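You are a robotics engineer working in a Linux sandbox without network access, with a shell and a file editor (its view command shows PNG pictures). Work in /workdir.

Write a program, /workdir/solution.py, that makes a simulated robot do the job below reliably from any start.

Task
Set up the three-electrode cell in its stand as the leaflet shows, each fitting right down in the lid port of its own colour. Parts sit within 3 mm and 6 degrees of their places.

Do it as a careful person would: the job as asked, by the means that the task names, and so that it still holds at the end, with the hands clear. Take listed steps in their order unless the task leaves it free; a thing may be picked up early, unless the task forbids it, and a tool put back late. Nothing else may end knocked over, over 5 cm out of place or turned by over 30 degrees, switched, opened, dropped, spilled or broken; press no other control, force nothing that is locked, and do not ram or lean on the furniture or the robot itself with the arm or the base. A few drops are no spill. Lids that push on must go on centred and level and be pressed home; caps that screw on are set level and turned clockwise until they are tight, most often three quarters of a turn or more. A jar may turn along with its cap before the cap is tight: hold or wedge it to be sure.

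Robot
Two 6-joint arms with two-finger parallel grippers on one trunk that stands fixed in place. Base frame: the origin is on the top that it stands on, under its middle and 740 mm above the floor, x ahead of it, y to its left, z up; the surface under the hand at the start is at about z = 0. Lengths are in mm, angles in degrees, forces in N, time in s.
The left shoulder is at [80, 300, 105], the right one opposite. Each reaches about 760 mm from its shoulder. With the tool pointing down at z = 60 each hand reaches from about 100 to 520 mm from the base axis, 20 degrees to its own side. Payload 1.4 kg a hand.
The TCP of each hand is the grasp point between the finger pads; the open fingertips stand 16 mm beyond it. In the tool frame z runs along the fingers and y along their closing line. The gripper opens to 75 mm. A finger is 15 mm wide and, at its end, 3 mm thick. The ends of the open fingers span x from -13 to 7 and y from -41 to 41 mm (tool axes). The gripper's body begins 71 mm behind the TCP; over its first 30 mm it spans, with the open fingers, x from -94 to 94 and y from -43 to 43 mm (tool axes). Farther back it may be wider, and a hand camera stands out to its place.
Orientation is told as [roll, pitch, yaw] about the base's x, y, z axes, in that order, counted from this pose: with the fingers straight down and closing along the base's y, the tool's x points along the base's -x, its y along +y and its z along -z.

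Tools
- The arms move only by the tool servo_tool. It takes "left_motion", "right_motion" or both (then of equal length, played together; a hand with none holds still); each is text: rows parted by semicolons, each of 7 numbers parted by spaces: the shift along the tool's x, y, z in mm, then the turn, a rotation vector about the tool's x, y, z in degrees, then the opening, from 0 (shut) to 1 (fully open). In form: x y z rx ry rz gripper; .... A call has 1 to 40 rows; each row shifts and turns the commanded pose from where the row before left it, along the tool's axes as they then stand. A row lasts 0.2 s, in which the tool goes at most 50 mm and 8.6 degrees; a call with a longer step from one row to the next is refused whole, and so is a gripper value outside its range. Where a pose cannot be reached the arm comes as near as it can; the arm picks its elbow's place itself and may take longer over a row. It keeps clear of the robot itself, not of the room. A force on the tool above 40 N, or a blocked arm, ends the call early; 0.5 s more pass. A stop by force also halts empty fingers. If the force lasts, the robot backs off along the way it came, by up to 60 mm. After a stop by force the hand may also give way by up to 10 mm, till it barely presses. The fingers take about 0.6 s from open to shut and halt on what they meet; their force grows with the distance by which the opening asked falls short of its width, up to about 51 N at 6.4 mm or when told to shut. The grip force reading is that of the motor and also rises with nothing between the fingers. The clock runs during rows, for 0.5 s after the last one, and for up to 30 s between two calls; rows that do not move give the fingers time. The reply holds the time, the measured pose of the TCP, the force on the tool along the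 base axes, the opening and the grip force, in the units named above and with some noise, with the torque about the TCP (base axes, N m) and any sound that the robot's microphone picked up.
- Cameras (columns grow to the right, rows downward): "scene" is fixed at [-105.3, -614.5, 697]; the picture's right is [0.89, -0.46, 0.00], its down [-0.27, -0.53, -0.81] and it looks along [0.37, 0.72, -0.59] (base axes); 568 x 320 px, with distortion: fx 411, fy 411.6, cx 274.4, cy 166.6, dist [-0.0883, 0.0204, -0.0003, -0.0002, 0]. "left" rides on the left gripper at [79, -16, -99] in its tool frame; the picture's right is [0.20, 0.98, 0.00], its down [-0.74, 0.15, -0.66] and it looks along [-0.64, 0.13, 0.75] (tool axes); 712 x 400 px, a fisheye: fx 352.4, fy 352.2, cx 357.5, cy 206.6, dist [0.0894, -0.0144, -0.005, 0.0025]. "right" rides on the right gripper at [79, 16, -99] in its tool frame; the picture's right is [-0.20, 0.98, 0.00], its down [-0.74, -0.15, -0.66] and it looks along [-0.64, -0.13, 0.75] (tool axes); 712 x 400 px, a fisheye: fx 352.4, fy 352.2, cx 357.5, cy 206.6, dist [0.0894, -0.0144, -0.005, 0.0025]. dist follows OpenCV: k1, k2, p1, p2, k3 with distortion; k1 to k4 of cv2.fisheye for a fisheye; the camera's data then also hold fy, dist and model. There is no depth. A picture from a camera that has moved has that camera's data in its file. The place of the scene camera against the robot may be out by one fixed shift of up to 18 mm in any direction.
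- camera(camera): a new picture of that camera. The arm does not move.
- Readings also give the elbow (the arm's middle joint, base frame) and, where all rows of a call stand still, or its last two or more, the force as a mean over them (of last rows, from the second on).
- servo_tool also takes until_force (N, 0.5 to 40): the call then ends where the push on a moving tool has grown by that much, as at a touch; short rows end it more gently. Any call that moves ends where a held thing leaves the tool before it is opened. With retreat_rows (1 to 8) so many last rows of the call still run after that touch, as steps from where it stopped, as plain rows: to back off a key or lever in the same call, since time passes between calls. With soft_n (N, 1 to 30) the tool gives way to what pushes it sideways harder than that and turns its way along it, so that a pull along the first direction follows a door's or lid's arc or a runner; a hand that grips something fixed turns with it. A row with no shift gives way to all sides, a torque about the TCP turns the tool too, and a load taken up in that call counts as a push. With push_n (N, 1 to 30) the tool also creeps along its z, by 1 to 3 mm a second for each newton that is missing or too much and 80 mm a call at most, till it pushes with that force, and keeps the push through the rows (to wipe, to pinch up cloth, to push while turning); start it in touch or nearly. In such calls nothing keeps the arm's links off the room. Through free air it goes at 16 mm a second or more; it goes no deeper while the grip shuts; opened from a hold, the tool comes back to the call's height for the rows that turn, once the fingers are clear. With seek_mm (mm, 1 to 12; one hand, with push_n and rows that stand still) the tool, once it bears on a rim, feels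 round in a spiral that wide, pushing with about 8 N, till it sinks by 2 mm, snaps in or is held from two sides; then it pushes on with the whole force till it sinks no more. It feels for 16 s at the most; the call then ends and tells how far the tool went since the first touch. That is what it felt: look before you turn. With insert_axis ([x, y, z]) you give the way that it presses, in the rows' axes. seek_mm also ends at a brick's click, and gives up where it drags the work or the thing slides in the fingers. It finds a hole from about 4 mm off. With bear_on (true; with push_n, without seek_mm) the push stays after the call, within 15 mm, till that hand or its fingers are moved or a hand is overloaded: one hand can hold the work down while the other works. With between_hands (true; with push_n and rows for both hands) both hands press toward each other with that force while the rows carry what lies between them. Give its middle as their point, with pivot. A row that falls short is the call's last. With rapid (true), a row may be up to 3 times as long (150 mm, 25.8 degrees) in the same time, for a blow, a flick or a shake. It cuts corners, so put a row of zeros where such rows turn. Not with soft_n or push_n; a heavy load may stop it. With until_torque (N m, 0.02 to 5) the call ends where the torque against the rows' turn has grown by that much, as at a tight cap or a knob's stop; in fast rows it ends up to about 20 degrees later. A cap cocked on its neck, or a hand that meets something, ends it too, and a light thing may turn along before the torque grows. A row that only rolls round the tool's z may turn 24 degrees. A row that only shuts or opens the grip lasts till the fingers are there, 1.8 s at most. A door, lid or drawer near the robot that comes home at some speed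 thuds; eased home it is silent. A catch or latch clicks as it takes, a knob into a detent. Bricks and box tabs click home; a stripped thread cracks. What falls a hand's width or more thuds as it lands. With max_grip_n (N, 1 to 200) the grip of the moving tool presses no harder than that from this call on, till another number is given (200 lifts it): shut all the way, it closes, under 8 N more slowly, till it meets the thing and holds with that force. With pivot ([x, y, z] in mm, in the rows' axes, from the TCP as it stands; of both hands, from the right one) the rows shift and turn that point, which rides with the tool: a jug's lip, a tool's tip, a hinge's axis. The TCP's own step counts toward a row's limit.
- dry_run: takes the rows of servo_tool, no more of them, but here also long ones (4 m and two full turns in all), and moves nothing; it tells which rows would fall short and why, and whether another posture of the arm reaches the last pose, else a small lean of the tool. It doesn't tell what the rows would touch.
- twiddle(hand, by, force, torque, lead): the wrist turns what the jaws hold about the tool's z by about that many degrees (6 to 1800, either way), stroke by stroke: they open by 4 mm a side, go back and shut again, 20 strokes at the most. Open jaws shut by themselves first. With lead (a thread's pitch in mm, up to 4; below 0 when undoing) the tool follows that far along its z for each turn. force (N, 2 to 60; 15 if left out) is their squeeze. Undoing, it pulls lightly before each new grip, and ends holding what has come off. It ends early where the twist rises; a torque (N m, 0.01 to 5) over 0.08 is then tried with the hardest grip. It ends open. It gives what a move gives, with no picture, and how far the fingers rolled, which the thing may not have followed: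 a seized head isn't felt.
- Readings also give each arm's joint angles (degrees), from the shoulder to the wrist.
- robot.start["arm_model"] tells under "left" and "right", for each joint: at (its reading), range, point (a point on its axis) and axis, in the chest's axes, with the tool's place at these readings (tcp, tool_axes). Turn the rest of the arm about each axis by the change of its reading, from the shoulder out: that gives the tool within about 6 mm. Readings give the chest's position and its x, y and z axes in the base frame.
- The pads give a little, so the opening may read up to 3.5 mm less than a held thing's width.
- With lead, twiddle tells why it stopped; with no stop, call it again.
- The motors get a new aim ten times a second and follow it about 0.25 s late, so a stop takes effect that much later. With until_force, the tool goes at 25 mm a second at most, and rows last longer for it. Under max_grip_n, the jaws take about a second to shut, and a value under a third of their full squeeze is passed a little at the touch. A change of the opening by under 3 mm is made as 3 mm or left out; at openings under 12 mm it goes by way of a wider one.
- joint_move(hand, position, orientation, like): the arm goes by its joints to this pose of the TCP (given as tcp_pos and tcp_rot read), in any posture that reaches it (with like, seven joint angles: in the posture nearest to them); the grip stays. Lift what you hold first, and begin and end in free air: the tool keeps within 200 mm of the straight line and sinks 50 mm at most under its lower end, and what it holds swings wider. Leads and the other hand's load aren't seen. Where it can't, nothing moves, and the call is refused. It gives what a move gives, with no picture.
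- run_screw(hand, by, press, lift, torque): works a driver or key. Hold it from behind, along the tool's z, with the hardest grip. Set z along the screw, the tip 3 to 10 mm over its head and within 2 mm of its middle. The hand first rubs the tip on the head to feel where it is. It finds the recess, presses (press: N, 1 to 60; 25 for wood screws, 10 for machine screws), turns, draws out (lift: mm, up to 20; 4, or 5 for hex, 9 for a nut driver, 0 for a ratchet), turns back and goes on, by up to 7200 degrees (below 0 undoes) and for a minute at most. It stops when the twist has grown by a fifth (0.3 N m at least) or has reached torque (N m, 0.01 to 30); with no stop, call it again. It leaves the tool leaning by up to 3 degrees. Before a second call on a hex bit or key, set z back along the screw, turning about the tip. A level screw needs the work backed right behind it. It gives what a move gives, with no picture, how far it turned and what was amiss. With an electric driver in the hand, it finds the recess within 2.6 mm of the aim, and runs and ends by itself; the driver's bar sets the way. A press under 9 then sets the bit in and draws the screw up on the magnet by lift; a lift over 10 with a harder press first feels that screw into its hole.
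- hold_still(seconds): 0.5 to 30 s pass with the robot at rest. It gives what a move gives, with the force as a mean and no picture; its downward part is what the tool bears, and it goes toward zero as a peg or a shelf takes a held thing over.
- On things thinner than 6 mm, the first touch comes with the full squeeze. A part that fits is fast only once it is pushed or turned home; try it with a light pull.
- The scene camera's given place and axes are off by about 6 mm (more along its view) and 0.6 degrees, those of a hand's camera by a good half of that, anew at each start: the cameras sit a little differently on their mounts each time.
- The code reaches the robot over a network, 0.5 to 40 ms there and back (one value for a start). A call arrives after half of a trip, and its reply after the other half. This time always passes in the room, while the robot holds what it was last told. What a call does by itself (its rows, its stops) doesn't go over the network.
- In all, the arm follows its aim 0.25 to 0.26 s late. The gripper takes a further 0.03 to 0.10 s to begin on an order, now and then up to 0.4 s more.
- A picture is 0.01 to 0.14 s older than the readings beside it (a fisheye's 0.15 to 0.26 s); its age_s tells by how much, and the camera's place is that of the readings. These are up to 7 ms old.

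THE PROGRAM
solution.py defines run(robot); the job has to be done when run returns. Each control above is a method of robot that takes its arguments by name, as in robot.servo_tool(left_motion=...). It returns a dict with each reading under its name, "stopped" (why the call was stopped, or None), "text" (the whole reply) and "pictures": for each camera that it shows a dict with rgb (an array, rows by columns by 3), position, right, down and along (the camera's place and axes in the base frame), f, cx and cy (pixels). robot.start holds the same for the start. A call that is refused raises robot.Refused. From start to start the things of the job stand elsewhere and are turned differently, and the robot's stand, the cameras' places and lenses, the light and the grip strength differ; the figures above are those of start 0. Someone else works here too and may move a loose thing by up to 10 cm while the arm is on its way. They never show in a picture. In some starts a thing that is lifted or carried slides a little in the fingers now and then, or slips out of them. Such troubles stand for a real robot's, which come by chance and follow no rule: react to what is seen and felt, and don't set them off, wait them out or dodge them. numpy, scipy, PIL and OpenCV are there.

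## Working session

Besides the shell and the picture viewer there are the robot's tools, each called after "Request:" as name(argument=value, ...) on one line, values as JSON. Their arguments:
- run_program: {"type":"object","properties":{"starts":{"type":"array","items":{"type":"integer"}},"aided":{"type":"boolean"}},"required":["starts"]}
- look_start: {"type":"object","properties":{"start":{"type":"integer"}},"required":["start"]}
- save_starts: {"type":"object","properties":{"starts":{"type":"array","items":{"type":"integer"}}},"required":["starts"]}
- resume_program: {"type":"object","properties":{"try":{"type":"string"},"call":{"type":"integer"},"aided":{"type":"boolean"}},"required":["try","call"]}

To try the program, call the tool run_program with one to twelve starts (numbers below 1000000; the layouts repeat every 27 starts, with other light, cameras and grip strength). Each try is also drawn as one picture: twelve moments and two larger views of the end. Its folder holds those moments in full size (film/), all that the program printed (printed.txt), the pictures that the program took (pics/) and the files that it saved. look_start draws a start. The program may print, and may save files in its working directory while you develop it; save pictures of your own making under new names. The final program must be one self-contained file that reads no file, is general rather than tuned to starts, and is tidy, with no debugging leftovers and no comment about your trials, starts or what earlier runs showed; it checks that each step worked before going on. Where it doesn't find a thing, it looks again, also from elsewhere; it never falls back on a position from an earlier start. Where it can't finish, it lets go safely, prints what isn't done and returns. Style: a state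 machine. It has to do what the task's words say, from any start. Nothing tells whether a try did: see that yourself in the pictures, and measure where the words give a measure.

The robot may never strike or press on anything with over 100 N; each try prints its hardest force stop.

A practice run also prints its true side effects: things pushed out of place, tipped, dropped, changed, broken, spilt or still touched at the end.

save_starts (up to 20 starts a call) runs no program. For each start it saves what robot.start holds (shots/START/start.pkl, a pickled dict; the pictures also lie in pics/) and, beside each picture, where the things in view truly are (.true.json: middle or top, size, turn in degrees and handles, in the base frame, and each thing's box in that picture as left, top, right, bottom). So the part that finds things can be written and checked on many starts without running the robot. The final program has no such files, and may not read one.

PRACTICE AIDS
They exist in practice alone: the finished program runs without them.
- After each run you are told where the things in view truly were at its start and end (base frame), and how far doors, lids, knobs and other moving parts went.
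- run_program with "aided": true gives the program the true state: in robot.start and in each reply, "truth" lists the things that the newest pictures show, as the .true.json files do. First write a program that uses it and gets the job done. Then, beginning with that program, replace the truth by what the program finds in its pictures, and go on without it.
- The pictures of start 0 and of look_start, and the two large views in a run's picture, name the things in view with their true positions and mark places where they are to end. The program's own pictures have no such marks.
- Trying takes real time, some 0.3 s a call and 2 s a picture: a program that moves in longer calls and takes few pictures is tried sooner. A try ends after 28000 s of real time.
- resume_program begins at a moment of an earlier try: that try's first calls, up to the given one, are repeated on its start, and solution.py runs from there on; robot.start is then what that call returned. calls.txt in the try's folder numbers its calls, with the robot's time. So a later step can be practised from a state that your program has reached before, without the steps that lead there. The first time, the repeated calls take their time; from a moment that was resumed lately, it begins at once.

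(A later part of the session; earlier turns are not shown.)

```bash
cd /workdir && cat src/50_fit.py src/55_model.py src/60_eyes.py
```

```text
# ---------------------------------------------------------------- fitting a shape to a picture

def trace(view, M, E):
    """Edge samples in the picture: pixels, outward normals, and how the pixels move with a small pose after M."""
    X = apply(M, E[:, :3])
    uv = view.lens.pixel(X)
    J = np.stack([(view.lens.pixel(X + 0.01 * axis) - uv) / 0.01 for axis in M[:3, :3].T], -1)
    along, out = (np.einsum("nij,nj->ni", J, E[:, k:k + 3]) for k in (3, 6))
    normal = unit(along[:, ::-1] * [1, -1])
    normal *= np.where((normal * out).sum(1) < 0, -1, 1)[:, None]
    return uv, normal, np.concatenate([J, np.cross(E[:, None, :3], J)], -1)


def find_edges(view, uv, normal, looks, reach, gauge):
    """Along each normal, the offset and strength of the likeliest edge within reach pixels; rods are gauge wide."""
    def section(middle):
        at = middle[:, None, None] + s[:, None, None] * normal[:, None, None] + np.linspace(-1, 1, 5)[:, None] * along[:, None, None]
        at = at.reshape(len(uv), -1, 2).astype(np.float32)
        return cv2.remap(view.image, at, None, cv2.INTER_CUBIC, borderMode=cv2.BORDER_REPLICATE).reshape(len(uv), -1, 5, 3).mean(2)

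    s = np.arange(-np.ceil(reach.max()) - 2, np.ceil(reach.max()) + 2.1, 0.5)
    along = normal[:, ::-1] * [1, -1] * np.where(looks == ROD, 4, 1.2)[:, None]
    cut = section(uv)
    level = np.einsum("nsc,nc->ns", cut, MIX[looks])
    strength = np.where((looks == LINE)[:, None], level[:, 3:-3] - (level[:, :-6] + level[:, 6:]) / 2, level[:, 2:-4] - level[:, 4:-2])
    if ROD in looks:
        other = section(uv - gauge[:, None] * normal)
        one, two = cut[:, 2:-4] - cut[:, 4:-2], other[:, 4:-2] - other[:, 2:-4]
        alike = (one * two).sum(-1) / (np.maximum(norm(one), norm(two)) + 1e-6)
        strength = np.where((looks == ROD)[:, None], np.sqrt(np.maximum(alike, 0) * (norm(one) + norm(two))), strength)
    before, here, after = strength[:, :-2], strength[:, 1:-1], strength[:, 2:]
    s = s[4:-4] / reach[:, None]
    merit = np.where((here >= before) & (here > after) & (np.abs(s) <= 1), np.minimum(here, 25) * np.exp(-s * s), 0)
    at = np.arange(len(uv)), merit.argmax(1)
    a, b, c = before[at], here[at], after[at]
    return s[at] * reach + 0.25 * (a - c) / np.minimum(a - 2 * b + c, -1e-6), np.where(merit[at] > 0, b, 0)


def root(S):
    values, vectors = np.linalg.eigh((S + S.T) / 2)
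    return vectors * np.sqrt(np.maximum(values, 1e-14))


def rough_fit(view, M, E, spread):
    """The small pose after M, within the covariance spread, that best lays the samples on edges of their look."""
    E = E[E[:, 9] < LINE]
    E = E[::len(E) // 120 + 1]
    uv, normal, J = trace(view, M, E)
    L, looks = root(spread), E[:, 9].astype(int)
    moves = (J @ L).reshape(-1, 6) / np.sqrt(len(E))
    _, sizes, ways = np.linalg.svd(moves, full_matrices=False)
    weight = (normal[:, :, None] * -MIX[looks][:, None]).reshape(-1, 6).astype(np.float32)
    typical = np.where(looks == GLASS, 8, 25)
    best, width = np.zeros((1, 6)), np.full(6, 1.3)
    for blur in (6, 3, 3, 1.5, 1.5, 1):
        if blur > 1.5 and sizes[0] * width[0] < blur:
            continue
        n = 2500 if len(best) == 1 and sizes[0] > 4 else 700
        z = np.vstack([best, best[RNG.integers(0, len(best), n)] + RNG.normal(0, 1, (n, 6)) * width @ ways])
        at = np.clip(np.rint(uv + np.einsum("nij,kj->kni", J @ L, z)).astype(int), 0, view.lens.size - 1)
        slope = np.einsum("kni,ni->kn", view.slope(blur).reshape(-1, 6)[at[..., 1] * view.lens.size[0] + at[..., 0]], weight)
        score = np.tanh(slope / typical).mean(1) - 0.004 * (z * z).sum(1)
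        best = z[np.argsort(-score)[:12]]
        width = np.minimum(0.6, 0.45 * blur / (sizes + 1e-9))
    return L @ best[0]


class Fit:
    """A shape's pose in the camera's frame, fitted to the edges from a guess with the covariance spread.

    support is the share of the samples in sight that lie on an edge; information and pull give the cost
    of a further small pose d as d.information.d / 2 - pull.d, from the edges alone.
    """

    def __init__(self, view, shape, guess, spread, in_sight=None):
        self.view, self.shape, self.in_sight = view, shape, in_sight
        self.M, self.support, self.surprise = guess, 0.0, np.inf
        E = self.samples()
        self.count = (E[:, 9] < LINE).sum()
        if self.count < 12:
            return
        d = rough_fit(view, guess, E, spread)
        prior = np.eye(6 + len(MIX)) / 0.25 ** 2
        prior[:6, :6] = np.linalg.inv(spread + np.diag([1e-4] * 3 + [1e-9] * 3))
        for reach in (4, 3, 2.5, 2, 1.5):
            self.M = guess @ small(d)
            if reach in (4, 2.5):
                E = self.samples()
            if (E[:, 9] < LINE).sum() < 8:
                return
            uv, normal, J = trace(view, self.M, E)
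            looks = E[:, 9].astype(int)
            J = np.einsum("ni,nij->nj", normal, J)
            gauge = 2 * ROD_RADIUS * (J[:, :3] * E[:, 6:9]).sum(1)
            offset, strength = find_edges(view, uv, normal, looks, np.where(looks == ROD, 1.5, 1) * reach, gauge)
            # Blur makes all edges of one look seem a little swollen or shrunk; that is fitted along with the pose.
            J = np.c_[J, np.eye(len(MIX))[looks]]
            step, far = np.zeros(len(prior)), np.r_[d, np.zeros(len(MIX))]
            variance = 0.25 ** 2 + (2.0 / (strength + 1e-3)) ** 2
            for _ in range(3):
                miss = offset - J @ step
                weight = (strength > 2) / variance / (1 + miss ** 2 / (variance + (0.25 * reach) ** 2)) ** 2
                weight *= min(1, 50 / len(E))
                A = J.T @ (J * weight[:, None])
                step += np.linalg.solve(A + prior, J.T @ (weight * miss) - prior @ (far + step))
            d = unsmall(small(d) @ small(step[:6]))
        self.M, miss = guess @ small(d), offset - J @ step
        self.information = A[:6, :6] - A[:6, 6:] @ np.linalg.solve(A[6:, 6:] + prior[6:, 6:], A[6:, :6])
        self.pull = J[:, :6].T @ (weight * miss)
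        self.good = (np.abs(miss) < 0.9) & (strength > np.where(looks < GLASS, 6, 3))
        self.support = self.good[looks != ROD].mean()
        self.surprise = d @ prior[:6, :6] @ d
        self.E, self.found, self.normal, self.weight, self.miss, self.strength = E, uv + offset[:, None] * normal, normal, weight, miss, strength #DEV

    def samples(self):
        E, shows = self.shape.edges(inv(self.M)[:3, 3])
        X = apply(self.M, E[:, :3])
        facing = shows.sum()
        shows &= self.view.lens.usable(self.view.lens.pixel(X))
        if self.in_sight:
            shows[shows] = self.in_sight(X[shows])
        self.share = shows.sum() / max(facing, 1)
        self.index = np.flatnonzero(shows) #DEV
        return E[shows]


def likeness(view):
    """For each look, how much each pixel has of it, from 0 to 1."""
    def ramp(v, none, full):
        return np.clip((v - none) / (full - none), 0, 1)

    r, g, b = np.log((cv2.GaussianBlur(view.rgb, (0, 0), 0.7) + 4) / (TABLE + 4)).transpose(2, 0, 1)
    bright = (r + g + b) / 3
    maps = {RED: ramp(r - g, 0.4, 0.75), GREEN: ramp(np.minimum(g - b, g - r + 0.15), 0.16, 0.32),
            BLUE: ramp(np.minimum(b - g, b - r - 0.05), 0.06, 0.22), YELLOW: ramp(np.minimum(g - b, r - b - 0.2), 0.25, 0.5),
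            DARK: ramp(bright, 0.05, -0.25) * ramp(b - r, 0, -0.1),
            BARE: ramp(g - b, 0.06, 0.025) * ramp(b - r, -0.2, -0.1) * ramp(b - g, 0.16, 0.08) * ramp(bright, -0.9, -0.6)}
    plain = 1 - np.max([maps[look] for look in (RED, GREEN, BLUE, YELLOW)], 0)
    maps[LIGHT] = plain * ramp(bright, 0.1, 0.35) * ramp(b - r, -0.03, -0.13)
    maps[METAL] = plain * ramp(b - r, -0.08, -0.18) * ramp(bright, -0.5, -0.2)
    maps[GLASS] = plain * ramp(g - b, 0.015, 0.06) * ramp(bright, -0.3, -0.1) * ramp(bright, 0.5, 0.3) * ramp(b - r, -0.32, -0.22)
    return {look: np.where(view.lens.hidden, UNSEEN, m).astype(np.float32) for look, m in maps.items()}


UNSEEN = 0.15


def candidates(view, eye, spots, yaws, low, high, step):
    """Upright poses on the table between two corners where the spots have their looks, as (score, pose), best first."""
    if view.maps is None:
        view.maps = likeness(view)
    rim = int(max(norm(np.array(points)[:, :2]).max() for _, points in spots) / step) + 2
    size = ((np.array(high) - low) / step).astype(int) + 1
    grid = low + step * np.mgrid[-rim:size[0] + rim, -rim:size[1] + rim].transpose(1, 2, 0)
    planes = {}
    for look, z in {(look, p[2]) for look, points in spots for p in points}:
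        uv = view.lens.pixel(apply(inv(eye), np.dstack([grid, np.full(grid.shape[:2], z)]))).astype(np.float32)
        planes[look, z] = cv2.remap(view.maps[look], uv, None, cv2.INTER_LINEAR, borderValue=UNSEEN)
    best, best_yaw = np.zeros(size, np.float32), np.zeros(size)
    for yaw in yaws:
        score = 1
        for look, points in spots:
            cells = np.rint(apply(turn(2, yaw * RAD), points)[:, :2] / step).astype(int) + rim
            hits = sum(planes[look, p[2]][i:i + size[0], j:j + size[1]] for p, (i, j) in zip(points, cells))
            score = score * (hits / len(points) + 0.03)
        best_yaw[score > best] = yaw * RAD
        best = np.maximum(best, score)
    peaks = np.argwhere((best == cv2.dilate(best, np.ones((11, 11)))) & (best > 0.25 ** len(spots)))
    peaks = sorted(map(tuple, peaks), key=lambda k: -best[k])[:5]
    return [(best[k] ** (1 / len(spots)), upright(*(low + step * np.array(k)), 0, best_yaw[k])) for k in peaks]


# ---------------------------------------------------------------- where everything is

class Thing:
    """A part of the job. Its pose is kept relative to its parent: the table (None), another thing or an arm."""

    def __init__(self, name, slot):
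        self.name, self.shape, self.slot = name, SHAPES[name], slot
        self.parent, self.local = None, None
        self.lost = True

    def root(self):
        """The thing at the bottom of the pile that this one belongs to."""
        return self.parent.root() if isinstance(self.parent, Thing) else self

    def placed(self):
        return not self.lost and not self.root().lost


class Model:
    """A Kalman filter over the errors of both arms and the poses of all things."""

    def __init__(self, arms):
        n = len(ERROR_MEAN)
        self.arms = arms
        self.things = {name: Thing(name, slice(2 * n + 6 * k, 2 * n + 6 * k + 6)) for k, name in enumerate(SHAPES)}
        self.x = np.r_[ERROR_MEAN, ERROR_MEAN, np.zeros(6 * len(SHAPES))]
        self.P = np.diag(np.r_[ERROR_SIGMA, ERROR_SIGMA, np.zeros(6 * len(SHAPES))] ** 2)
        self.last = {arm: arm.q for arm in arms}
        for k, arm in enumerate(arms):
            arm.slot = slice(k * n, k * n + n)
            arm.error = self.x[arm.slot]
            self.update(lambda x: self.pose(arm, x), arm.tcp, np.diag([3.5 ** -2] * 3 + [0] * 3))

    def pose(self, node, x=None):
        x = self.x if x is None else x
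        if node is None:
            return np.eye(4)
        if isinstance(node, Arm):
            return node.true_frames(node.q, x[..., node.slot])[-1]
        return self.pose(node.parent, x) @ node.local @ small(x[..., node.slot])

    def eye(self, arm, x=None):
        return self.pose(arm, x) @ arm.lens_seat(None if x is None else x[..., arm.slot])

    def linearise(self, predict, M, x):
        d = unsmall(inv(M) @ predict(x + np.vstack([0 * x, 1e-5 * np.eye(len(x))])))
        return d[0], (d[1:] - d[0]).T / 1e-5

    def expect(self, predict):
        """A pose that follows from the state, and its covariance."""
        M = predict(self.x)
        H = self.linearise(predict, M, self.x)[1]
        return M, H @ self.P @ H.T

    def update(self, predict, M, information, pull=np.zeros(6)):
        """Takes in that the pose predict(state) was measured as M."""
        damp = np.linalg.inv(np.eye(6) + information * (0.08 * UNITS) ** 2)
        information, pull, x = damp @ information, damp @ pull, self.x
        for _ in range(3):
            d, H = self.linearise(predict, M, x)
            gain = self.P @ H.T @ np.linalg.inv(np.eye(6) + information @ H @ self.P @ H.T)
            x = self.x + gain @ (pull - information @ (d + H @ (self.x - x)))
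        self.x[:] = x
        self.P -= gain @ information @ H @ self.P
        self.P = (self.P + self.P.T) / 2

    def age(self):
        """Lets the unexplained rest of each arm's error fade with the way that the arm has come."""
        for arm in self.arms:
            if self.last[arm] is not arm.q:
                keep = np.exp(-(effort(arm.q - self.last[arm]) / RAD + 2) / 45)
                k = arm.slot.start + np.r_[REST, STRAY]
                self.x[k] *= keep
                self.P[k] *= keep
                self.P[:, k] *= keep
                self.P[k, k] += (1 - keep ** 2) * ERROR_SIGMA[np.r_[REST, STRAY]] ** 2
                self.last[arm] = arm.q

    def put(self, thing, parent, local, spread):
        """Forgets all about a thing's pose and starts from this one."""
        thing.parent, thing.local, thing.lost = parent, local, False
        self.x[thing.slot] = self.P[thing.slot] = self.P[:, thing.slot] = 0
        self.loosen(thing, spread)

    def loosen(self, thing, spread):
        self.P[thing.slot, thing.slot] += spread

    def slack(self, thing):
        """How far a thing may slide unnoticed on the table, in its seat or in the fingers."""
        if isinstance(thing.parent, Arm):
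            return spread_about(inv(thing.local), np.array([2, 0.2, 3, 0.4, 5, 0.4])) + doubt(0, 0, 2, 0, 0, 2)
        return NUDGED if thing.parent is None else doubt(0.4, 0.4, 0.2, 1, 1, 4 * (thing.name == "lid"))

    def children(self, parent):
        return [name for name, thing in self.things.items() if thing.parent is parent and not thing.lost]

    def blocks(self, things):
        """Blocks (x, y, yaw, half length, half width, rounding, top) around those things that stand somewhere."""
        blocks = []
        for thing in things:
            if thing.local is not None and thing.root().local is not None and thing.root().parent is None:
                M = self.pose(thing)
                for y, a, b, r, top in thing.shape.blocks:
                    x, y, z = apply(M, [(0, y, top)])[0]
                    blocks.append((x, y, yaw_of(M), a, b, r, z))
        return blocks

    def save(self):
        return self.x.copy(), self.P.copy(), [(t, t.parent, t.local, t.lost) for t in self.things.values()]

    def restore(self, saved):
        self.x[:], self.P[:] = saved[:2]
        for thing, *state in saved[2]:
            thing.parent, thing.local, thing.lost = state


# ---------------------------------------------------------------- looking

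def doubt(*sigma):
    """The covariance of a small pose with these deviations in mm and degrees."""
    return np.diag(np.square(sigma * UNITS))


ON_TABLE = doubt(100, 100, 0.1, 0.03, 0.03, 10)
IN_HOLE = doubt(0.3, 0.3, 0.15, 0.5, 0.5, 0.01)
NUDGED = doubt(4, 4, 0, 0, 0, 4)
SPOTTED = dict(rack=doubt(5, 5, 0, 0, 0, 2.5), leaflet=doubt(15, 15, 0, 0, 0, 2.5))
BLUR = doubt(0.25, 0.25, 0.25, 0.1, 0.1, 0.1)
BENCH = np.array([[0, -680], [680, 680]])
FOUND = dict(stand=0.6, lid=0.45, cell=0.55, rack=0.6, leaflet=0.7)
SUPPORT = dict(stand=0.55, lid=0.6, cell=0.45, black=0.58, yellow=0.55, red=0.6, blue=0.6, green=0.62)


class Eyes:
    """Takes pictures and keeps the model up to date with what they show."""

    def __init__(self, robot, model):
        self.robot, self.model, self.things = robot, model, model.things
        self.label, self.leaflet_range = 0.0, np.inf
        self.spots = np.mgrid[60:620:40, -640:641:40, 20:21].reshape(3, -1).T.astype(float)
        self.unseen = {name: np.ones(len(self.spots)) for name in FOUND}
        for arm in model.arms:
            self.seat_camera(View(robot.start["pictures"][arm.side], arm, fingers=True))

    def seat_camera(self, view):
        """Finds where the camera sits on the hand from the fingers that it sees."""
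        def fingers(x):
            return inv(view.arm.lens_seat(x[..., view.arm.slot]))

        fit = Fit(view, fingers_shape(view.arm.width), *self.model.expect(fingers))
        if fit.support > 0.6:
            self.model.update(fingers, fit.M, fit.information, fit.pull)

    def oriented(self, arm):
        """Whether the arm's camera knows which way is up."""
        spread = self.model.expect(lambda x: inv(self.model.eye(arm, x)))[1]
        return spread[3, 3] + spread[4, 4] < (1.3 * RAD) ** 2

    def look(self, arm):
        """Takes a picture. Returns, for the things that should show in it, whether they did."""
        self.model.age()
        view = View(self.robot.camera(camera=arm.side)["pictures"][arm.side], arm)
        seen = {}
        for name in ("stand", "lid", "rack", "cell", "leaflet", *PORTS):
            thing = self.things[name]
            if name not in ("stand", "lid") and not self.oriented(arm):
                break
            if name not in seen and not thing.lost:
                seen.update(self.track(view, thing))
            doubted = seen.get(name) is False or name == "leaflet" and not thing.lost and self.nearer_leaflet(view)
            if name in FOUND and thing.parent is None and (thing.lost or doubted):
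                seen.update(self.find(view, thing))
        if self.oriented(arm):
            covered = view.lens.shows(self.model.eye(arm), self.spots, 35, 560)
            for weights in self.unseen.values():
                weights[covered] *= 0.15
        return seen

    def nearer_leaflet(self, view):
        """Whether a picture shows the leaflet's foot from nearer than any before."""
        eye = self.model.eye(view.arm)
        foot = apply(self.model.pose(self.things["leaflet"]), np.outer(np.linspace(-215, 215, 9), [1, 0, 0]))
        shown = view.lens.shows(eye, foot, 10, 900) & self.free_sight(view.arm, eye[:3, 3], foot, None)
        if shown.mean() < 0.6 or norm(foot[4] - eye[:3, 3]) / shown.mean() > 0.85 * self.leaflet_range:
            return False
        self.leaflet_range = norm(foot[4] - eye[:3, 3]) / shown.mean()
        return True

    def unhidden(self, eyes, points, but):
        """Which points no thing hides from their eyes."""
        free = np.ones(len(points), bool)
        for other in self.things.values():
            if other is not but and other.placed():
                M = inv(self.model.pose(other))
                free &= ~other.shape.hides(apply(M, points), apply(M, eyes), 0.3)
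        return free

    def free_sight(self, arm, eye, points, but):
        """Which points are hidden from an arm's camera at eye neither by a thing nor by an arm."""
        free = self.unhidden(eye[None], points, but)
        for each in self.model.arms:
            free &= ~each.hides(each.q, points, eye[None], each is not arm)
        return free

    def fit(self, view, thing, M, spread):
        eye = self.model.eye(view.arm)
        fit = Fit(view, thing.shape, M, spread + BLUR, lambda X: self.free_sight(view.arm, eye[:3, 3], apply(eye, X), thing))
        fit.shows = fit.count >= 18 and (thing.name in PORTS or fit.share > 0.25)
        fit.holds = fit.shows and fit.support > SUPPORT[thing.name] and fit.surprise < 30
        return fit

    def sighting(self, view, thing):
        return lambda x: inv(self.model.eye(view.arm, x)) @ self.model.pose(thing, x)

    def take_in(self, view, thing, fit):
        self.model.update(self.sighting(view, thing), fit.M, fit.information, fit.pull)
        if thing.name == "stand":
            self.read_label(view, fit.M)
        return {thing.name: True}

    def track(self, view, thing):
        """Looks for a thing where it should be, and if it is not there, as far off as it may have slid."""
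        if thing.name == "leaflet" or not thing.placed():
            return {}
        if thing.name == "rack":
            seen = {}
            for name in sorted(self.model.children(thing), key=SUPPORT.get, reverse=True):
                seen.update(self.track(view, self.things[name]))
            return {**seen, "rack": sum(seen.values()) >= len(seen) / 2} if seen else {}
        M, spread = self.model.expect(self.sighting(view, thing))
        if norm(M[:3, 3]) > (800 if thing.name == "stand" else 480):
            return {}
        fit = self.fit(view, thing, M, spread)
        if fit.shows and not fit.holds:
            slack = self.model.slack(thing)
            fit = self.fit(view, thing, M, spread + slack)
            if fit.holds:
                self.model.loosen(thing, slack)
        if fit.holds:
            return self.take_in(view, thing, fit)
        return {thing.name: False} if fit.count >= 30 and (thing.name in PORTS or fit.share > 0.5) else {}

    def find(self, view, thing):
        """Looks for a thing that stands on the table: all over it, or around the place that it has left."""
        model, name, eye = self.model, thing.name, self.model.eye(view.arm)
        was = model.pose(thing) if thing.local is not None else None
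        region = BENCH if thing.lost else was[:2, 3] + [[-140], [140]]
        spots = thing.shape.spots + [(LOOKS[n], [(SLOTS[n], 0, RACK_TOP + k * HEAD_TOP[n]) for k in (0.3, 0.6, 0.85)])
                                     for n in model.children(thing) if name == "rack"]
        for score, W in candidates(view, eye, spots, thing.shape.yaws, *region, 8 if name == "leaflet" else 3):
            if score < FOUND[name] or self.crowded(thing, W):
                continue
            if name == "stand" and was is not None and abs(wrap(yaw_of(W) - yaw_of(was))) > np.pi / 2:
                W = W @ turn(2, np.pi)
            if name in SUPPORT:
                fit = self.fit_afresh(view, thing, W)
                if fit.holds:
                    if thing.lost or not self.agrees(view, thing, fit):
                        self.model.put(thing, None, W, ON_TABLE)
                    return self.take_in(view, thing, fit)
                continue
            saved = model.save()
            model.put(thing, None, W, ON_TABLE)
            model.update(self.sighting(view, thing), inv(eye) @ W, np.linalg.pinv(SPOTTED[name]))
            seen = {name: True} if name == "leaflet" else self.track(view, thing)
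            if seen.get(name):
                return seen
            model.restore(saved)
        return {}

    def fit_afresh(self, view, thing, W):
        """Fits a thing that was spotted at W: its bearing is known then, its distance and lean hardly."""
        M, spread = self.model.expect(lambda x: inv(self.model.eye(view.arm, x)) @ W)
        sight = unit(inv(M)[:3, 3])
        bearing = np.zeros((6, 6))
        bearing[:3, :3] = (np.eye(3) - np.outer(sight, sight)) / 4 ** 2
        spread = np.linalg.inv(np.linalg.inv(spread + ON_TABLE) + bearing)
        fit = self.fit(view, thing, M, spread)
        fit = self.fit(view, thing, fit.M, spread / 4) if fit.support > 0.25 and fit.surprise < 30 else fit
        fit.holds &= fit.share > 0.5 and fit.count > 60
        return fit

    def agrees(self, view, thing, fit):
        M, spread = self.model.expect(self.sighting(view, thing))
        d = unsmall(inv(M) @ fit.M)
        return d @ np.linalg.solve(np.eye(6) + fit.information @ (spread + BLUR), fit.information @ d) < 25

    def crowded(self, thing, W):
        """Whether another known thing already stands at W."""
        blocks = self.model.blocks([t for t in self.things.values() if t.root() is not thing and t.name != "leaflet"])
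        return thing.name != "leaflet" and block_gaps(blocks, W[:3, 3]) < 15

    def read_label(self, view, M):
        """Weighs up whether the stand's label is on the long side towards its -y (above 0) or on the other."""
        eye = inv(M)[:3, 3]
        side = np.sign(eye[1])
        points = np.array([(x, 55 * side, z) for x in np.r_[-30:31:2, -62:-44:2, 46:63:2] for z in (7, 8.5, 10)])
        uv, pose = view.lens.pixel(apply(M, points)), self.model.pose(self.things["stand"])
        tall = norm(uv[0] - uv[2]) / 3
        if abs(eye[1]) > 120 and tall > 0.45 and view.lens.usable(uv).all():
            if self.free_sight(view.arm, apply(pose, [eye])[0], apply(pose, points), self.things["stand"]).all():
                level = cv2.remap(view.rgb, uv[None].astype(np.float32), None, cv2.INTER_LINEAR)[0].mean(1)
                lettering = level[:93].mean() - level[93:].mean()
                self.label -= side * tall * np.clip(lettering - 8, -8, 8)
```

```bash
cd /workdir && cat src/70_plan.py
```

```text
# ---------------------------------------------------------------- choosing grips and viewpoints

class Part:
    """How a part is handled: what it goes into, where, and how deep; its grips, best first, each as a height on its
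    axis and that point's x and z in the tool frame; its width there, the jaws' openings for taking it and for letting
    go, their force, and the tilt of the hand that suits it."""

    def __init__(self, parent, seat, depth, grips, width, openings, force, tilt):
        self.parent, self.seat, self.depth, self.grips = parent, shift(seat), depth, grips
        self.width, self.openings, self.force, self.tilt = width, openings, force, tilt


PARTS = dict(cell=Part("stand", (0, 0, 15.2), 19.8, [(46, -1, 0)], 57, (OPEN, OPEN), 25, 22),
             lid=Part("cell", (0, 0, 59.9), 9.4, [(14.5, -1, 10)], 59, (OPEN, OPEN), 35, 20),
             black=Part("lid", (*PORTS["black"], LID_TOP), SHAFT["black"], [(10, 1, 11)], 12, (26, 22), 40, 20),
             **{name: Part("lid", (*PORTS[name], LID_TOP), SHAFT[name],
                           [(HEAD_TOP[name] - 9, -1, 10), (HEAD_TOP[name] - 7, 4, 13)], 12, (26, 19), 40, 20)
                for name in list(PORTS)[1:]})


def stand_off(name):
    """How far the open hand must rise from its grip to be well clear of the part."""
    return SHAPES[name].blocks[-1][-1] - PARTS[name].grips[0][0] + 38


def tip_of(name):
    """The middle of the end of a part that goes in first, in the part's frame."""
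    return np.array([0, 0, -SHAFT.get(name, 0)], float)


def balls_of(name):
    if name in PORTS:
        top = HEAD_TOP[name]
        return np.array([(0, 0, z, 3) for z in np.arange(3 - SHAFT[name], top + 6, 6)] + [(0, 0, z, 6) for z in (6, top - 6)], float)
    _, _, _, r, top = SHAPES[name].blocks[0]
    points = np.vstack([circle(r - 6, z, 10) for z in np.linspace(6, top - 6, 3 if top > 30 else 2)])
    return np.c_[points, np.full(len(points), 6)]


class Planner:
    """Works out free postures and ways from the model."""

    def __init__(self, robot, model, eyes):
        self.robot, self.model, self.eyes, self.things = robot, model, eyes, model.things
        self.areas, self.tried = [], []

    def open_up(self, a, b):
        """Lets the hands go low between two places."""
        (x, y), way = (a[:2] + b[:2]) / 2, b[:2] - a[:2]
        self.areas = [(x, y, np.arctan2(way[1], way[0]), norm(way) / 2, 0, 190, 999)]

    def body(self, arm, width=None, load=None):
        """The balls that ride with an arm's tool, with those of the thing it holds or of a load (name, pose)."""
        balls = [arm.hand_balls(arm.width if width is None else width)]
        held = [(n, inv(arm.hand()) @ self.model.pose(self.things[n])) for n in self.model.children(arm)]
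        for name, M in held if load is None else load:
            b = balls_of(name)
            balls.append(np.c_[apply(M, b[:, :3]), b[:, 3]])
        return np.vstack(balls)

    def room(self, arm, body=None, others=None, but=None, floor=None):
        """The room around an arm, with the other arm in the given postures, without the thing but, and with the
        things of the floor apart."""
        blocks = self.model.blocks([t for t in self.things.values() if t is not but and t not in (floor or [])])
        if self.things["leaflet"].local is None:
            blocks.append((740, 0, 0, 300, 900, 0, 300))
        balls = [np.c_[arm.other.balls(arm.other.true_frames(q), self.body(arm.other))]
                 for q in ([arm.other.q] if others is None else others)]
        return Room(arm, blocks, np.vstack([np.zeros((0, 4))] + balls), self.body(arm) if body is None else body,
                    self.areas, floor and self.model.blocks(filter(None, floor)))

    def rate(self, arm, name, hands, in_hand, under, opening):
        """How good each of the hand's poses is for taking a part out of its place or putting it there, and how far
        above it the part is clear."""
        part, thing = PARTS[name], self.things[name]
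        rises = max(part.depth + RUN_UP + 8, stand_off(name)) + np.arange(0, 100, 20)
        poses = shift(np.outer(np.r_[0, rises[0] / 2, rises], UP)) @ hands[:, None]
        merit, rise = np.full(len(hands), -np.inf), np.zeros(len(hands))
        ok = arm.spare(arm.ik(poses[:, :3])).min(1) > -3
        q = arm.solve(poses[ok])
        spare = np.minimum.accumulate(arm.spare(q), 1)[:, 2:]
        ok[ok], q, spare = spare[:, 0] > 2, q[spare[:, 0] > 2], spare[spare[:, 0] > 2]
        if ok.any():
            empty = self.room(arm, self.body(arm, opening, []), [], thing, [under])
            laden = self.room(arm, self.body(arm, part.width, [(name, in_hand)]), [], thing)
            clear = np.where(spare > 2, laden.clearance(q[:, 2:].reshape(-1, 6)).reshape(len(q), -1), -99)
            top = np.arange(len(q)), np.argmax(np.minimum(clear, 22), 1)
            gap = np.minimum(empty.clearance(q[:, 0]), np.minimum.accumulate(clear, 1)[top] + 3)
            ease = 0.3 * np.minimum(spare[top], 12) - np.abs(q[:, 0, 4:]) @ [0.04, 0.02] / RAD
            ease -= 0.02 * np.maximum(norm(hands[ok, :3, 3] - arm.base) - 420, 0)
            if under is thing.parent:
                points = apply(hands[ok] @ in_hand, circle(part.width / 2, part.grips[0][0] - 4, 4)).reshape(-1, 3)
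                eyes = np.repeat((hands[ok] @ arm.mount)[:, :3, 3] + stand_off(name) * UP, 4, 0)
                ease -= 12 * (1 - self.eyes.unhidden(eyes, points, thing).reshape(-1, 4).mean(1))
            merit[ok] = np.where(gap > 1.5, 1.5 * np.minimum(gap, 10) + 0.6 * np.minimum(clear[top], 22) + ease, -np.inf)
            rise[ok] = rises[top[1]]
        return merit, rise

    def grip(self, name, seat):
        """The best arm for a part, the part's pose in its hand, the height of the grip, and how far to lift it."""
        part, thing, best = PARTS[name], self.things[name], (-np.inf,)
        W, yaws = self.model.pose(thing), turn(2, np.arange(0, 360, 8) * RAD)
        options = [(0.15 * abs(tilt - part.tilt) + 4 * k, tilt, *grip)
                   for tilt in range(-4, 61, 8) for k, grip in enumerate(part.grips)]
        for cost, tilt, height, x, z in sorted(options):
            for arm in self.model.arms:
                if best[0] > 58 - cost:
                    break
                holds = shift([x, 0, z]) @ inv(yaws @ hand_pose([0, 0, height], 0, tilt * RAD))
                put, _ = self.rate(arm, name, seat @ inv(holds), holds[0], self.things[part.parent], part.openings[1])
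                if put.max() + 32 - cost > best[0]:
                    take, rise = self.rate(arm, name, W @ inv(holds), holds[0], thing.parent, part.openings[0])
                    merit = take + (put if name == "lid" else put.max()) - cost
                    merit -= sum(4 * (norm(unsmall(inv(hold) @ holds)[:, 3:]) < 20 * RAD) for hold in self.tried)
                    k = np.argmax(merit)
                    best = max(best, (merit[k], arm, holds[k], height, rise[k]), key=lambda option: option[0])
        if not np.isfinite(best[0]):
            raise Trouble("no hand can carry the %s to its place" % name)
        return best[1:]

    def setting(self, arm, name, seat, under):
        """The best way to turn a held part over its seat, or None, and from how far above to come."""
        yaws = turn(2, np.arange(0, 1 if name == "lid" else 360, 4) * RAD)
        hold = inv(arm.hand()) @ self.model.pose(self.things[name])
        merit, rise = self.rate(arm, name, seat @ yaws @ inv(hold), hold, under, PARTS[name].openings[1])
        return yaws[np.argmax(merit)] if np.isfinite(merit.max()) else None, rise[np.argmax(merit)]

    def viewpoints(self, arm, room, targets, distance, elevation):
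        """Random free postures in which the camera is aimed near one of the targets, with the camera's poses."""
        n = 6000
        target = targets[RNG.integers(0, len(targets), n)]
        away = target - arm.base
        eye = (shift(target) @ turn(2, np.arctan2(away[:, 1], away[:, 0]) + RNG.normal(0, 55 * RAD, n))
               @ turn(1, (90 + RNG.uniform(*elevation, n)) * RAD) @ shift(np.outer(-RNG.uniform(*distance, n), UP))
               @ turn(2, (90 + RNG.uniform(-130, 130, n)) * RAD)
               @ turn(0, RNG.uniform(-22, 22, n) * RAD) @ turn(1, RNG.uniform(-38, 38, n) * RAD))
        hands = eye @ inv(arm.lens_seat())
        q = arm.solve(hands[arm.spare(arm.ik(hands)) > 0][:900])
        q = q[arm.spare(q) > 4]
        q = q[room.clearance(q) > 28]
        return q, arm.hand(q) @ arm.lens_seat()

    def lens(self, arm):
        return Lens(self.robot.start["pictures"][arm.side], arm)

    def overviews(self, arm, weights):
        """Postures for looking over the table, best first, with how much of the weighted places each one shows."""
        spots = self.eyes.spots
        targets = spots[RNG.choice(len(spots), 200, p=weights / weights.sum())]
        q, eyes = self.viewpoints(arm, self.room(arm), targets, (260, 480), (35, 85))
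        worth = self.lens(arm).shows(eyes, spots, 35, 520) @ weights / (1 + effort(q - arm.q) / 6)
        return [(worth[k], q[k]) for k in np.argsort(-worth)[:5]]

    def closeups(self, arm, postures, points, spread, but):
        """Postures, best first, that show the points past the other arm, which will be in the given postures, and do
        most to pin down a place that has the covariance spread."""
        q, eyes = self.viewpoints(arm, self.room(arm, others=postures), points.mean(0)[None], (130, 400), (15, 50))
        shown = self.lens(arm).shows(eyes, points, 20, 480).all(1)
        q, eyes = q[shown], eyes[shown, :3, 3]
        sight = points[0] - eyes
        across = np.eye(3) - unit(sight)[:, :, None] * unit(sight)[:, None]
        after = np.linalg.inv(np.linalg.inv(spread) + across / (0.0013 * norm(sight)[:, None, None]) ** 2)
        cost = np.sqrt(after[:, 0, 0] + after[:, 1, 1]) + 0.0015 * norm(sight) + 0.08 * effort(q - arm.q)
        eyes, points = np.repeat(eyes, len(points), 0), np.tile(points, (len(q), 1))
        hidden = arm.other.hides(postures[1], points, eyes) | ~self.eyes.unhidden(eyes, points, but)
        return q[np.argsort(cost + 3 * hidden.reshape(len(q), -1).mean(1))[:5]] if len(q) else q
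```

```bash
cd /workdir && cat src/80_job.py
```

```text
# ---------------------------------------------------------------- the job

OVERHEAD, HOVER, PATIENCE = 190, 4, 12


def note(*words): #DEV
    print(*words) #DEV


class Job:
    """The state machine. Each state is a method that returns the next one; Trouble leads to recover."""

    def __init__(self, robot):
        self.robot = robot
        left, right = self.arms = Arm(robot, "left"), Arm(robot, "right")
        left.other, right.other = right, left
        self.model = Model(self.arms)
        self.things = self.model.things
        self.eyes = Eyes(robot, self.model)
        self.plan = Planner(robot, self.model, self.eyes)
        self.places = {name: (self.things[part.parent], part.seat) for name, part in PARTS.items()}
        self.homes = {name: (self.things["rack"], shift([x, 0, RACK_TOP])) for name, x in SLOTS.items()}
        for name, home in self.homes.items():
            self.model.put(self.things[name], *home, IN_HOLE)
        self.todo, self.setbacks, self.returning, self.inspections = list(PARTS), 0, False, 0
        self.name = self.arm = self.hold = self.height = self.rise = self.twist = None

    def run(self, state):
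        while state and self.setbacks < PATIENCE + 8:
            note("--", state.__name__, self.name) #DEV
            try:
                state = state()
            except (Trouble, self.robot.Refused) as trouble:
                print("Setback: %s." % trouble)
                self.setbacks += 1
                state = self.recover
        print("Not done: %s." % ", ".join(self.todo) if self.todo else "The cell is set up.")

    # ---- helpers

    @property
    def thing(self):
        return self.things[self.name]

    @property
    def part(self):
        return PARTS[self.name]

    def goal(self, name):
        """What a part is to rest on, and its pose there: its place or, while it is being put back, its home."""
        return (self.homes if self.returning and name == self.name else self.places)[name]

    def seat(self, name, x=None):
        parent, local = self.goal(name)
        return self.model.pose(parent, x) @ local

    def lid_astray(self):
        """How far the lid is shifted (x, y) and turned from its place over the stand, and that place."""
        place = self.model.pose(self.things["stand"]) @ PARTS["cell"].seat @ self.places["lid"][1]
        M = inv(place) @ self.model.pose(self.things["lid"])
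        return M[:2, 3], yaw_of(M), place

    def in_hand(self):
        return inv(self.arm.hand()) @ self.model.pose(self.thing)

    def offset(self, name):
        """Where a part's tip is from where it belongs, in the axes of its seat, and the covariance of that."""
        def tip(x):
            M = inv(self.seat(name, x)) @ self.model.pose(self.things[name], x)
            return shift(apply(M, [tip_of(name)])[..., 0, :] - tip_of(name))

        M, spread = self.model.expect(tip)
        return M[:3, 3], spread[:3, :3]

    def lean(self, name):
        return lean_of(inv(self.seat(name)) @ self.model.pose(self.things[name])) / RAD

    def travel(self, arm, q, level=None):
        """Takes an arm to a posture by a free way, first clearing the other arm out of it if need be."""
        if arm.spare(q) < 0:
            raise Trouble("the %s arm cannot reach there" % arm.side)
        if not self.model.children(arm.other):
            path = self.plan.room(arm, others=[]).route(arm.q, q, level)
            self.give_way(arm.other, path[::max(1, len(path) // 6)][::-1], q)
        path = self.plan.room(arm).route(arm.q, q, level)
        arm.follow(path, 200 if level is None else 120)

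    def give_way(self, arm, *postures):
        """Moves an idle arm aside if it is near the other arm in one of these postures."""
        room = self.plan.room(arm, others=np.vstack(postures))
        if room.apart(arm.q[None])[0] < 35:
            rests = np.array([self.rest(arm, side * RAD) for side in (0, 25, 50, 75)])
            goal = rests[np.argmax(np.minimum(room.clearance(rests), 25) + np.minimum(room.apart(rests), 60))]
            arm.follow(self.plan.room(arm).route(arm.q, goal), 200)

    @staticmethod
    def rest(arm, outward, radius=200, tilt=20):
        """A folded posture high over the table, turned outward from straight ahead."""
        yaw = -arm.mirror * outward
        return arm.ik(hand_pose(arm.base + [radius * np.cos(yaw), radius * np.sin(yaw), 215], yaw, tilt * RAD))

    def visit(self, arm, postures):
        """Takes an arm to the first of the postures that it has a free way to."""
        for q in postures:
            with suppress(Trouble):
                return arm.follow(self.plan.room(arm).route(arm.q, q), 200)

    def search(self, names):
        """Looks over the table from ever new places until the named things are found."""
        for _ in range(14):
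            missing = [name for name in names if self.things[name].lost]
            blind = [arm for arm in self.arms if not self.eyes.oriented(arm)]
            if not missing and not blind:
                return
            weights = sum(self.eyes.unseen[name] for name in missing or ["stand"])
            arms = [arm for arm in self.arms if not self.model.children(arm)]
            if blind and not self.things["stand"].lost:
                arms = blind[:1]
                weights = 1.0 * (norm(self.eyes.spots - self.model.pose(self.things["stand"])[:3, 3]) < 90)
            options = {arm: self.plan.overviews(arm, weights) for arm in arms}
            arm = max(arms, key=lambda a: options[a][0][0] if options[a] else -1)
            self.visit(arm, [q for _, q in options[arm]])
            self.eyes.look(arm)
        missing = [name for name in names if self.things[name].lost and name != "leaflet"]
        if missing:
            raise Trouble("the %s is not to be found" % " and the ".join(missing))

    def lose(self, thing):
        """Marks a thing on the table as gone from its place, so that it is sought, first of all near there."""
        thing.lost = True
        self.eyes.unseen[thing.name][:] = 0.1 + (norm(self.eyes.spots - self.model.pose(thing)[:3, 3]) < 140)
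        raise Trouble("the %s is not where it was" % thing.name)

    def watch(self, postures, again=False):
        """Has the idle arm look at the part and its seat from where that tells most, keeping clear of the working
        arm in the postures. With again, it looks from where it is."""
        watcher, seat = self.arm.other, self.seat(self.name)
        if not again:
            mouth = tip_of(self.name) + [0, 0, self.part.depth]
            middle = inv(self.part.seat)[:2, 3]
            points = apply(seat, np.vstack([mouth + np.outer([4, 10, 20, self.part.depth + 8], UP),
                                            circle(22 if self.name in PORTS else 38, mouth[2] + 1, 6, middle)]))
            if self.name == "lid" and not self.returning:
                points = np.vstack([points, apply(self.seat("cell"), circle(45, 10, 4))])
            R = seat[:3, :3]
            spread = np.linalg.inv(np.linalg.inv(R @ self.offset(self.name)[1] @ R.T) + np.eye(3) / 2 ** 2)
            self.visit(watcher, self.plan.closeups(watcher, postures, points, spread, self.thing))
        return self.eyes.look(watcher)

    def over_seat(self, height, steer=False):
        """The tool's pose that holds the part upright and so high above its seat. With steer, a fitting that is in
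        its port takes the lid back to its place, going a little beyond for the play between them."""
        seat = self.seat(self.name)
        if steer and self.name in PORTS and not self.returning:
            moved, turned, place = self.lid_astray()
            place = place @ upright(*np.clip(-moved / 3, -0.4, 0.4), 0, np.clip(-turned / 2, -1.5 * RAD, 1.5 * RAD))
            seat[:2, 3] = (place @ self.part.seat)[:2, 3]
        return seat @ shift([0, 0, height]) @ self.twist @ inv(self.in_hand())

    def column(self):
        """The working arm's postures high over the seat, just over it and in it."""
        return self.arm.solve(np.array([self.over_seat(height) for height in (self.rise, self.part.depth, 0)]))

    def run_in(self, beyond=0):
        """A stroke that ends with the part's tip just over its seat, or goes on so far."""
        self.arm.stroke(self.over_seat(self.part.depth + HOVER), apply(self.in_hand(), [tip_of(self.name)])[0], -UP, beyond)

    def disturb(self):
        """Allows for the play of the cell in its stand and of the parts in their seats, after one of them was touched."""
        for name, play in dict(cell=doubt(0.4, 0.4, 0, 0.3, 0.3, 0), lid=doubt(0.3, 0.3, 0.05, 0.2, 0.2, 2)).items():
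            if name not in self.todo:
                self.model.loosen(self.things[name], play)
        for name in self.model.children(self.things["lid"]):
            self.model.loosen(self.things[name], doubt(0.15, 0.15, 0, 0.7, 0.7, 0))

    def raise_hand(self, arm, least):
        """Takes a hand straight up by at least so much, and on until it is clear, as far as the arm reaches."""
        heights = np.arange(least % 5, 150, 5)
        poses = shift(np.outer(heights, UP)) @ arm.hand()
        postures = arm.solve(poses)
        reachable = np.minimum.accumulate(arm.spare(postures)) > min(arm.spare(arm.q), 1) - 0.5
        merit = np.minimum(heights - least, 0) + np.minimum(self.plan.room(arm, others=[]).clearance(postures), 12) - heights / 1000
        if reachable.any():
            arm.slide(poses[np.argmax(merit[reachable])], 45)

    def read_label(self):
        """Finds out which long side of the stand has the label, and so which way round the lid goes."""
        for arm, side in [(arm, side) for side in (-1, 1) for arm in self.arms]:
            if abs(self.eyes.label) < 6:
                points = apply(self.model.pose(self.things["stand"]), [(x, 57 * side, 8) for x in (0, -60, 60)])
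                self.visit(arm, self.plan.closeups(arm, [arm.other.q] * 2, points, np.eye(3), None))
                self.eyes.look(arm)
        note("label", self.eyes.label) #DEV
        self.places["lid"] = self.things["cell"], PARTS["lid"].seat @ turn(2, np.pi * (self.eyes.label < 0))

    def set_down(self, name):
        """Supposes that a part rests on its seat, or somewhat higher, until pictures tell."""
        spread = doubt(0.5, 0.5, 3, 0.7, 0.7, 4 * (name == "lid"))
        self.model.put(self.things[name], *self.goal(name), spread)

    def sits(self, name):
        """Whether a part is right down in its seat and, where that is its business, the lid is not turned."""
        offset = self.offset(name)[0]
        note("sits", name, offset.round(2), "lean %.1f lid %.1f" % (self.lean(name), self.lid_astray()[1] / RAD), self.lid_astray()[0].round(1)) #DEV
        return offset[2] < 2 and self.lean(name) < 4 and (name not in ("lid", "blue") or abs(self.lid_astray()[1]) < 4.5 * RAD)

    def holding(self):
        return abs(self.arm.width - self.part.width + 1) < 4

    # ---- states

    def survey(self):
        """Folds both arms up and finds the stand, the parts and the leaflet."""
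        for arm in self.arms:
            arm.opening = 0
            outward = -arm.mirror * arm.q[0]
            arm.follow(np.vstack([np.linspace(arm.q, self.rest(arm, outward, 300), 20),
                                  np.linspace(self.rest(arm, outward, 300), self.rest(arm, outward), 20)]), 150)
        for outward in (-40, 10):
            for arm in self.arms:
                if any(self.things[name].lost for name in FOUND) or not self.eyes.oriented(arm):
                    self.visit(arm, [self.rest(arm, outward * RAD, 190, 16)])
                    self.eyes.look(arm)
        self.search(FOUND)
        return self.choose

    def choose(self):
        """Takes up the next part and decides how to grip it."""
        self.returning = False
        if not self.todo:
            return self.inspect
        if self.setbacks >= PATIENCE:
            return self.finish
        self.name = self.todo[0]
        self.search({"stand", self.thing.root().name})
        self.plan.open_up(self.model.pose(self.thing)[:3, 3], self.seat(self.name)[:3, 3])
        if self.name == "lid":
            self.read_label()
        self.arm, self.hold, self.height, self.rise = self.plan.grip(self.name, self.seat(self.name))
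        note(self.arm.side, "tilt %.0f rise %.0f" % (180 - lean_of(self.hold) / RAD, self.rise)) #DEV
        return self.approach

    def approach(self):
        """Brings the open hand up to the part, checking from above and from close by that it is still there."""
        arm, was, seen = self.arm, self.model.pose(self.thing), {}
        arm.opening = self.part.openings[0] / OPEN
        low = stand_off(self.name)
        high = OVERHEAD - (was @ inv(self.hold))[2, 3]
        for lifts in np.arange(high, low + 25, -15), [low]:
            grip = self.model.pose(self.thing) @ inv(self.hold)
            postures = arm.solve(shift(np.outer(lifts, UP)) @ grip)
            postures = postures[arm.spare(postures) > 1]
            if len(postures):
                self.give_way(arm.other, arm.solve(np.array([grip, shift([0, 0, self.rise]) @ grip])))
                self.travel(arm, postures[0])
                seen = self.eyes.look(arm)
                moved = unsmall(inv(was) @ self.model.pose(self.thing)) / UNITS
                if norm(moved[:3]) > 12 or (self.name != "cell" and abs(moved[5]) > 8):
                    return self.choose
        if not seen.get(self.name):
            self.lose(self.thing.root())
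        return self.grasp

    def grasp(self):
        """Slides the jaws round the part, centres them and shuts them."""
        arm, part = self.arm, self.part
        grip = self.model.pose(self.thing) @ inv(self.hold)
        point = apply(self.hold, [(0, 0, self.height)])
        self.plan.tried.append(self.hold)
        arm.slide(grip, 45)
        for attempt in range(5):
            miss = apply(inv(arm.hand()) @ grip, point)[0] - point[0]
            note("grip miss", miss.round(1)) #DEV
            if abs(miss[1]) < (0.9 if self.name in PORTS else 1.5) and norm(miss) < 2.2 + 0.4 * attempt:
                break
            if attempt and norm(miss) > 8:
                raise Trouble("something is in the way of the jaws")
            arm.stroke(grip, point[0], -UP)
        hold = self.in_hand()
        arm.grip(0, part.force)
        note("width", arm.width, arm.reply[arm.side + "_grasp_force"]) #DEV
        if not self.holding():
            raise Trouble("the jaws did not shut on the %s" % self.name)
        if self.thing.parent:
            self.model.loosen(self.thing.root(), doubt(0.7, 0.7, 0, 0, 0, 0.4))
        else:
            self.homes[self.name] = None, self.model.pose(self.thing)
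        centre = shift([0, 0, self.height])
        askew = unsmall(hold @ inv(self.hold))
        hold = hold @ centre
        hold[1, 3], hold[:3, :3] = 0, (turn(1, askew[4]) @ self.hold)[:3, :3]
        pivot = shift(hold[:3, 3])
        hold = hold @ inv(centre)
        self.model.put(self.thing, arm, hold, spread_about(inv(hold) @ pivot, np.array([1.2, 0.25, 1.2, 0.5, 1.2, 0.5]))
                       + doubt(0, 0, 0, 0, 0, 2))
        return self.lift

    def lift(self):
        """Draws the part straight up and checks that it came along."""
        self.arm.slide(shift([0, 0, self.rise]) @ self.arm.hand(), 40)
        if not self.holding():
            raise Trouble("the %s slipped out of the jaws" % self.name)
        return self.carry

    def carry(self):
        """Brings the part upright over its seat and checks there that both are as thought."""
        arm = self.arm
        self.search(["stand"])
        self.plan.open_up(self.model.pose(self.thing)[:3, 3], self.seat(self.name)[:3, 3])
        self.twist, self.rise = self.plan.setting(arm, self.name, self.seat(self.name), self.goal(self.name)[0])
        if self.twist is None:
            self.returning = not self.returning
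            raise Trouble("the %s cannot be set down there as it is held" % self.name)
        was, column = self.seat(self.name), self.column()
        self.give_way(arm.other, column)
        self.travel(arm, column[0], arm.hand())
        if not self.holding():
            raise Trouble("the %s slipped out of the jaws" % self.name)
        self.model.loosen(self.thing, self.model.slack(self.thing) / 10)
        seen = self.eyes.look(arm)
        seen.update({name: True for name, shown in self.watch(column).items() if shown})
        if not (self.returning or seen.get("stand") or seen.get(self.part.parent)):
            self.lose(self.things["stand"])
        if norm((self.seat(self.name) - was)[:3, 3]) > 12:
            return self.carry
        return self.align

    def align(self):
        """Lowers the part to just over its seat and centres it there, seen from two sides."""
        arm, leeway = self.arm, 1.3 if self.name == "cell" else 1
        arm.slide(self.over_seat(self.part.depth + HOVER + 3), 40)
        self.watch(None, again=True)
        mouth = apply(self.seat(self.name), [tip_of(self.name) + self.part.depth * UP])
        if self.plan.lens(arm).shows(self.model.eye(arm), mouth, 5, 480)[0]:
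            self.eyes.look(arm)
        for _ in range(2):
            offset, spread = self.offset(self.name)
            note("offset", offset.round(2), np.sqrt(np.diag(spread)).round(2), "lean %.1f" % self.lean(self.name)) #DEV
            if spread[0, 0] + spread[1, 1] < (0.5 * leeway) ** 2:
                break
            self.watch(self.column())
        for _ in range(3):
            for _ in range(3):
                self.run_in()
                note("   stroke", self.offset(self.name)[0].round(2), "lean %.1f" % self.lean(self.name)) #DEV
                offset = self.offset(self.name)[0]
                if norm(offset[:2]) < 0.8 * leeway or offset[2] < self.part.depth - 2:
                    break
            self.watch(None, again=True)
            offset, spread = self.offset(self.name)
            note("offset", offset.round(2), np.sqrt(np.diag(spread)).round(2), "lean %.1f" % self.lean(self.name)) #DEV
            if offset[2] < self.part.depth - 2.5 and norm(offset[:2]) < 2:
                return self.lower
            if norm(offset[:2]) < 1.1 * leeway and self.lean(self.name) < 2:
                break
        return self.enter

    def enter(self):
        """Runs the part into the mouth of its seat and checks that it has gone in."""
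        self.run_in(HOVER + 7.4)
        note("entered", self.offset(self.name)[0].round(2), self.arm.force) #DEV
        self.model.loosen(self.thing, self.model.slack(self.thing) / 4)
        self.disturb()
        self.watch(None, again=True)
        offset = self.offset(self.name)[0]
        note("seen", offset.round(2), "lean %.1f" % self.lean(self.name)) #DEV
        if offset[2] > self.part.depth - 3 or not self.holding():
            raise Trouble("the %s did not go in" % self.name)
        return self.lower

    def lower(self):
        """Lowers the part all the way, and again if it stays high or has left the lid out of place."""
        for attempt in range(4):
            if attempt or self.offset(self.name)[0][2] > 20:
                self.arm.slide(self.over_seat(min(12, self.part.depth - 4), True), 30, free=False)
                note("down", self.offset(self.name)[0].round(2), self.arm.force) #DEV
            self.arm.slide(self.over_seat(-min(attempt, 2), True), 25, free=False)
            note("down", self.offset(self.name)[0].round(2), self.arm.force) #DEV
            self.disturb()
            self.watch(None, again=True)
            moved, turned, _ = self.lid_astray()
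            astray = norm(moved) > 1.4 if self.name == "green" else self.name != "cell" and abs(turned) > 2.6 * RAD
            note("seen", self.offset(self.name)[0].round(2), "lean %.1f lid %.1f" % (self.lean(self.name), turned / RAD), moved.round(1)) #DEV
            if self.offset(self.name)[0][2] < 2.5 and (self.returning or not astray):
                break
        return self.release

    def release(self):
        """Opens the jaws and draws the hand straight up."""
        self.arm.grip(self.part.openings[1])
        self.set_down(self.name)
        self.raise_hand(self.arm, stand_off(self.name))
        self.disturb()
        return self.check

    def check(self):
        """Looks whether the part sits right down in its seat, and if it seems not to, again from elsewhere."""
        for attempt in range(3):
            seen = self.eyes.look(self.arm).get(self.name) if not attempt else False
            seen = self.watch([self.arm.q] * 2, again=not attempt).get(self.name) or seen
            if self.returning:
                return self.choose
            if seen and self.sits(self.name):
                self.todo.remove(self.name)
                self.setbacks, self.plan.tried = 0, []
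                return self.choose
            self.set_down(self.name) if attempt < 2 else None
        raise Trouble("the %s does not sit right" % self.name)

    def inspect(self):
        """Looks over the finished cell; from the first part that is amiss, the work is done again."""
        self.inspections += 1
        amiss = list(PARTS)[1:]
        for arm in self.arms * 2:
            if amiss:
                for name in amiss:
                    self.model.loosen(self.things[name], doubt(0, 0, 1.5, 0, 0, 0))
                points = apply(self.seat("lid"), circle(22, LID_TOP, 6))
                self.visit(arm, self.plan.closeups(arm, [arm.other.q] * 2, points, np.eye(3), None))
                seen = self.eyes.look(arm)
                amiss = [name for name in amiss if seen.get(name) is False or not self.sits(name)]
        note("amiss", amiss) #DEV
        return self.finish

    def recover(self):
        """Gets the hand clear after a setback and goes back to the step that makes up for it."""
        if self.arm is None:
            return self.survey if self.setbacks < 3 else self.finish
        if self.thing.parent is not self.arm:
            self.arm.grip(max(self.arm.width, self.part.openings[1]))
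            self.raise_hand(self.arm, 25)
            return self.choose
        if not self.holding():
            return self.retrieve
        self.returning |= self.setbacks % 5 == 0 or self.setbacks >= PATIENCE
        self.raise_hand(self.arm, 15)
        return self.carry

    def retrieve(self):
        """Finds a part that has left the jaws."""
        self.arm.grip(self.part.openings[0])
        self.thing.lost, self.thing.parent, self.thing.local = True, None, None
        self.raise_hand(self.arm, 50)
        self.eyes.look(self.arm)
        self.eyes.look(self.arm.other)
        return self.finish

    def finish(self):
        """Folds both arms up, clear of everything."""
        for arm in self.arms:
            self.visit(arm, [self.rest(arm, side * RAD) for side in (25, 0, 50)])


def run(robot):
    job = Job(robot)
    job.run(job.survey)
```

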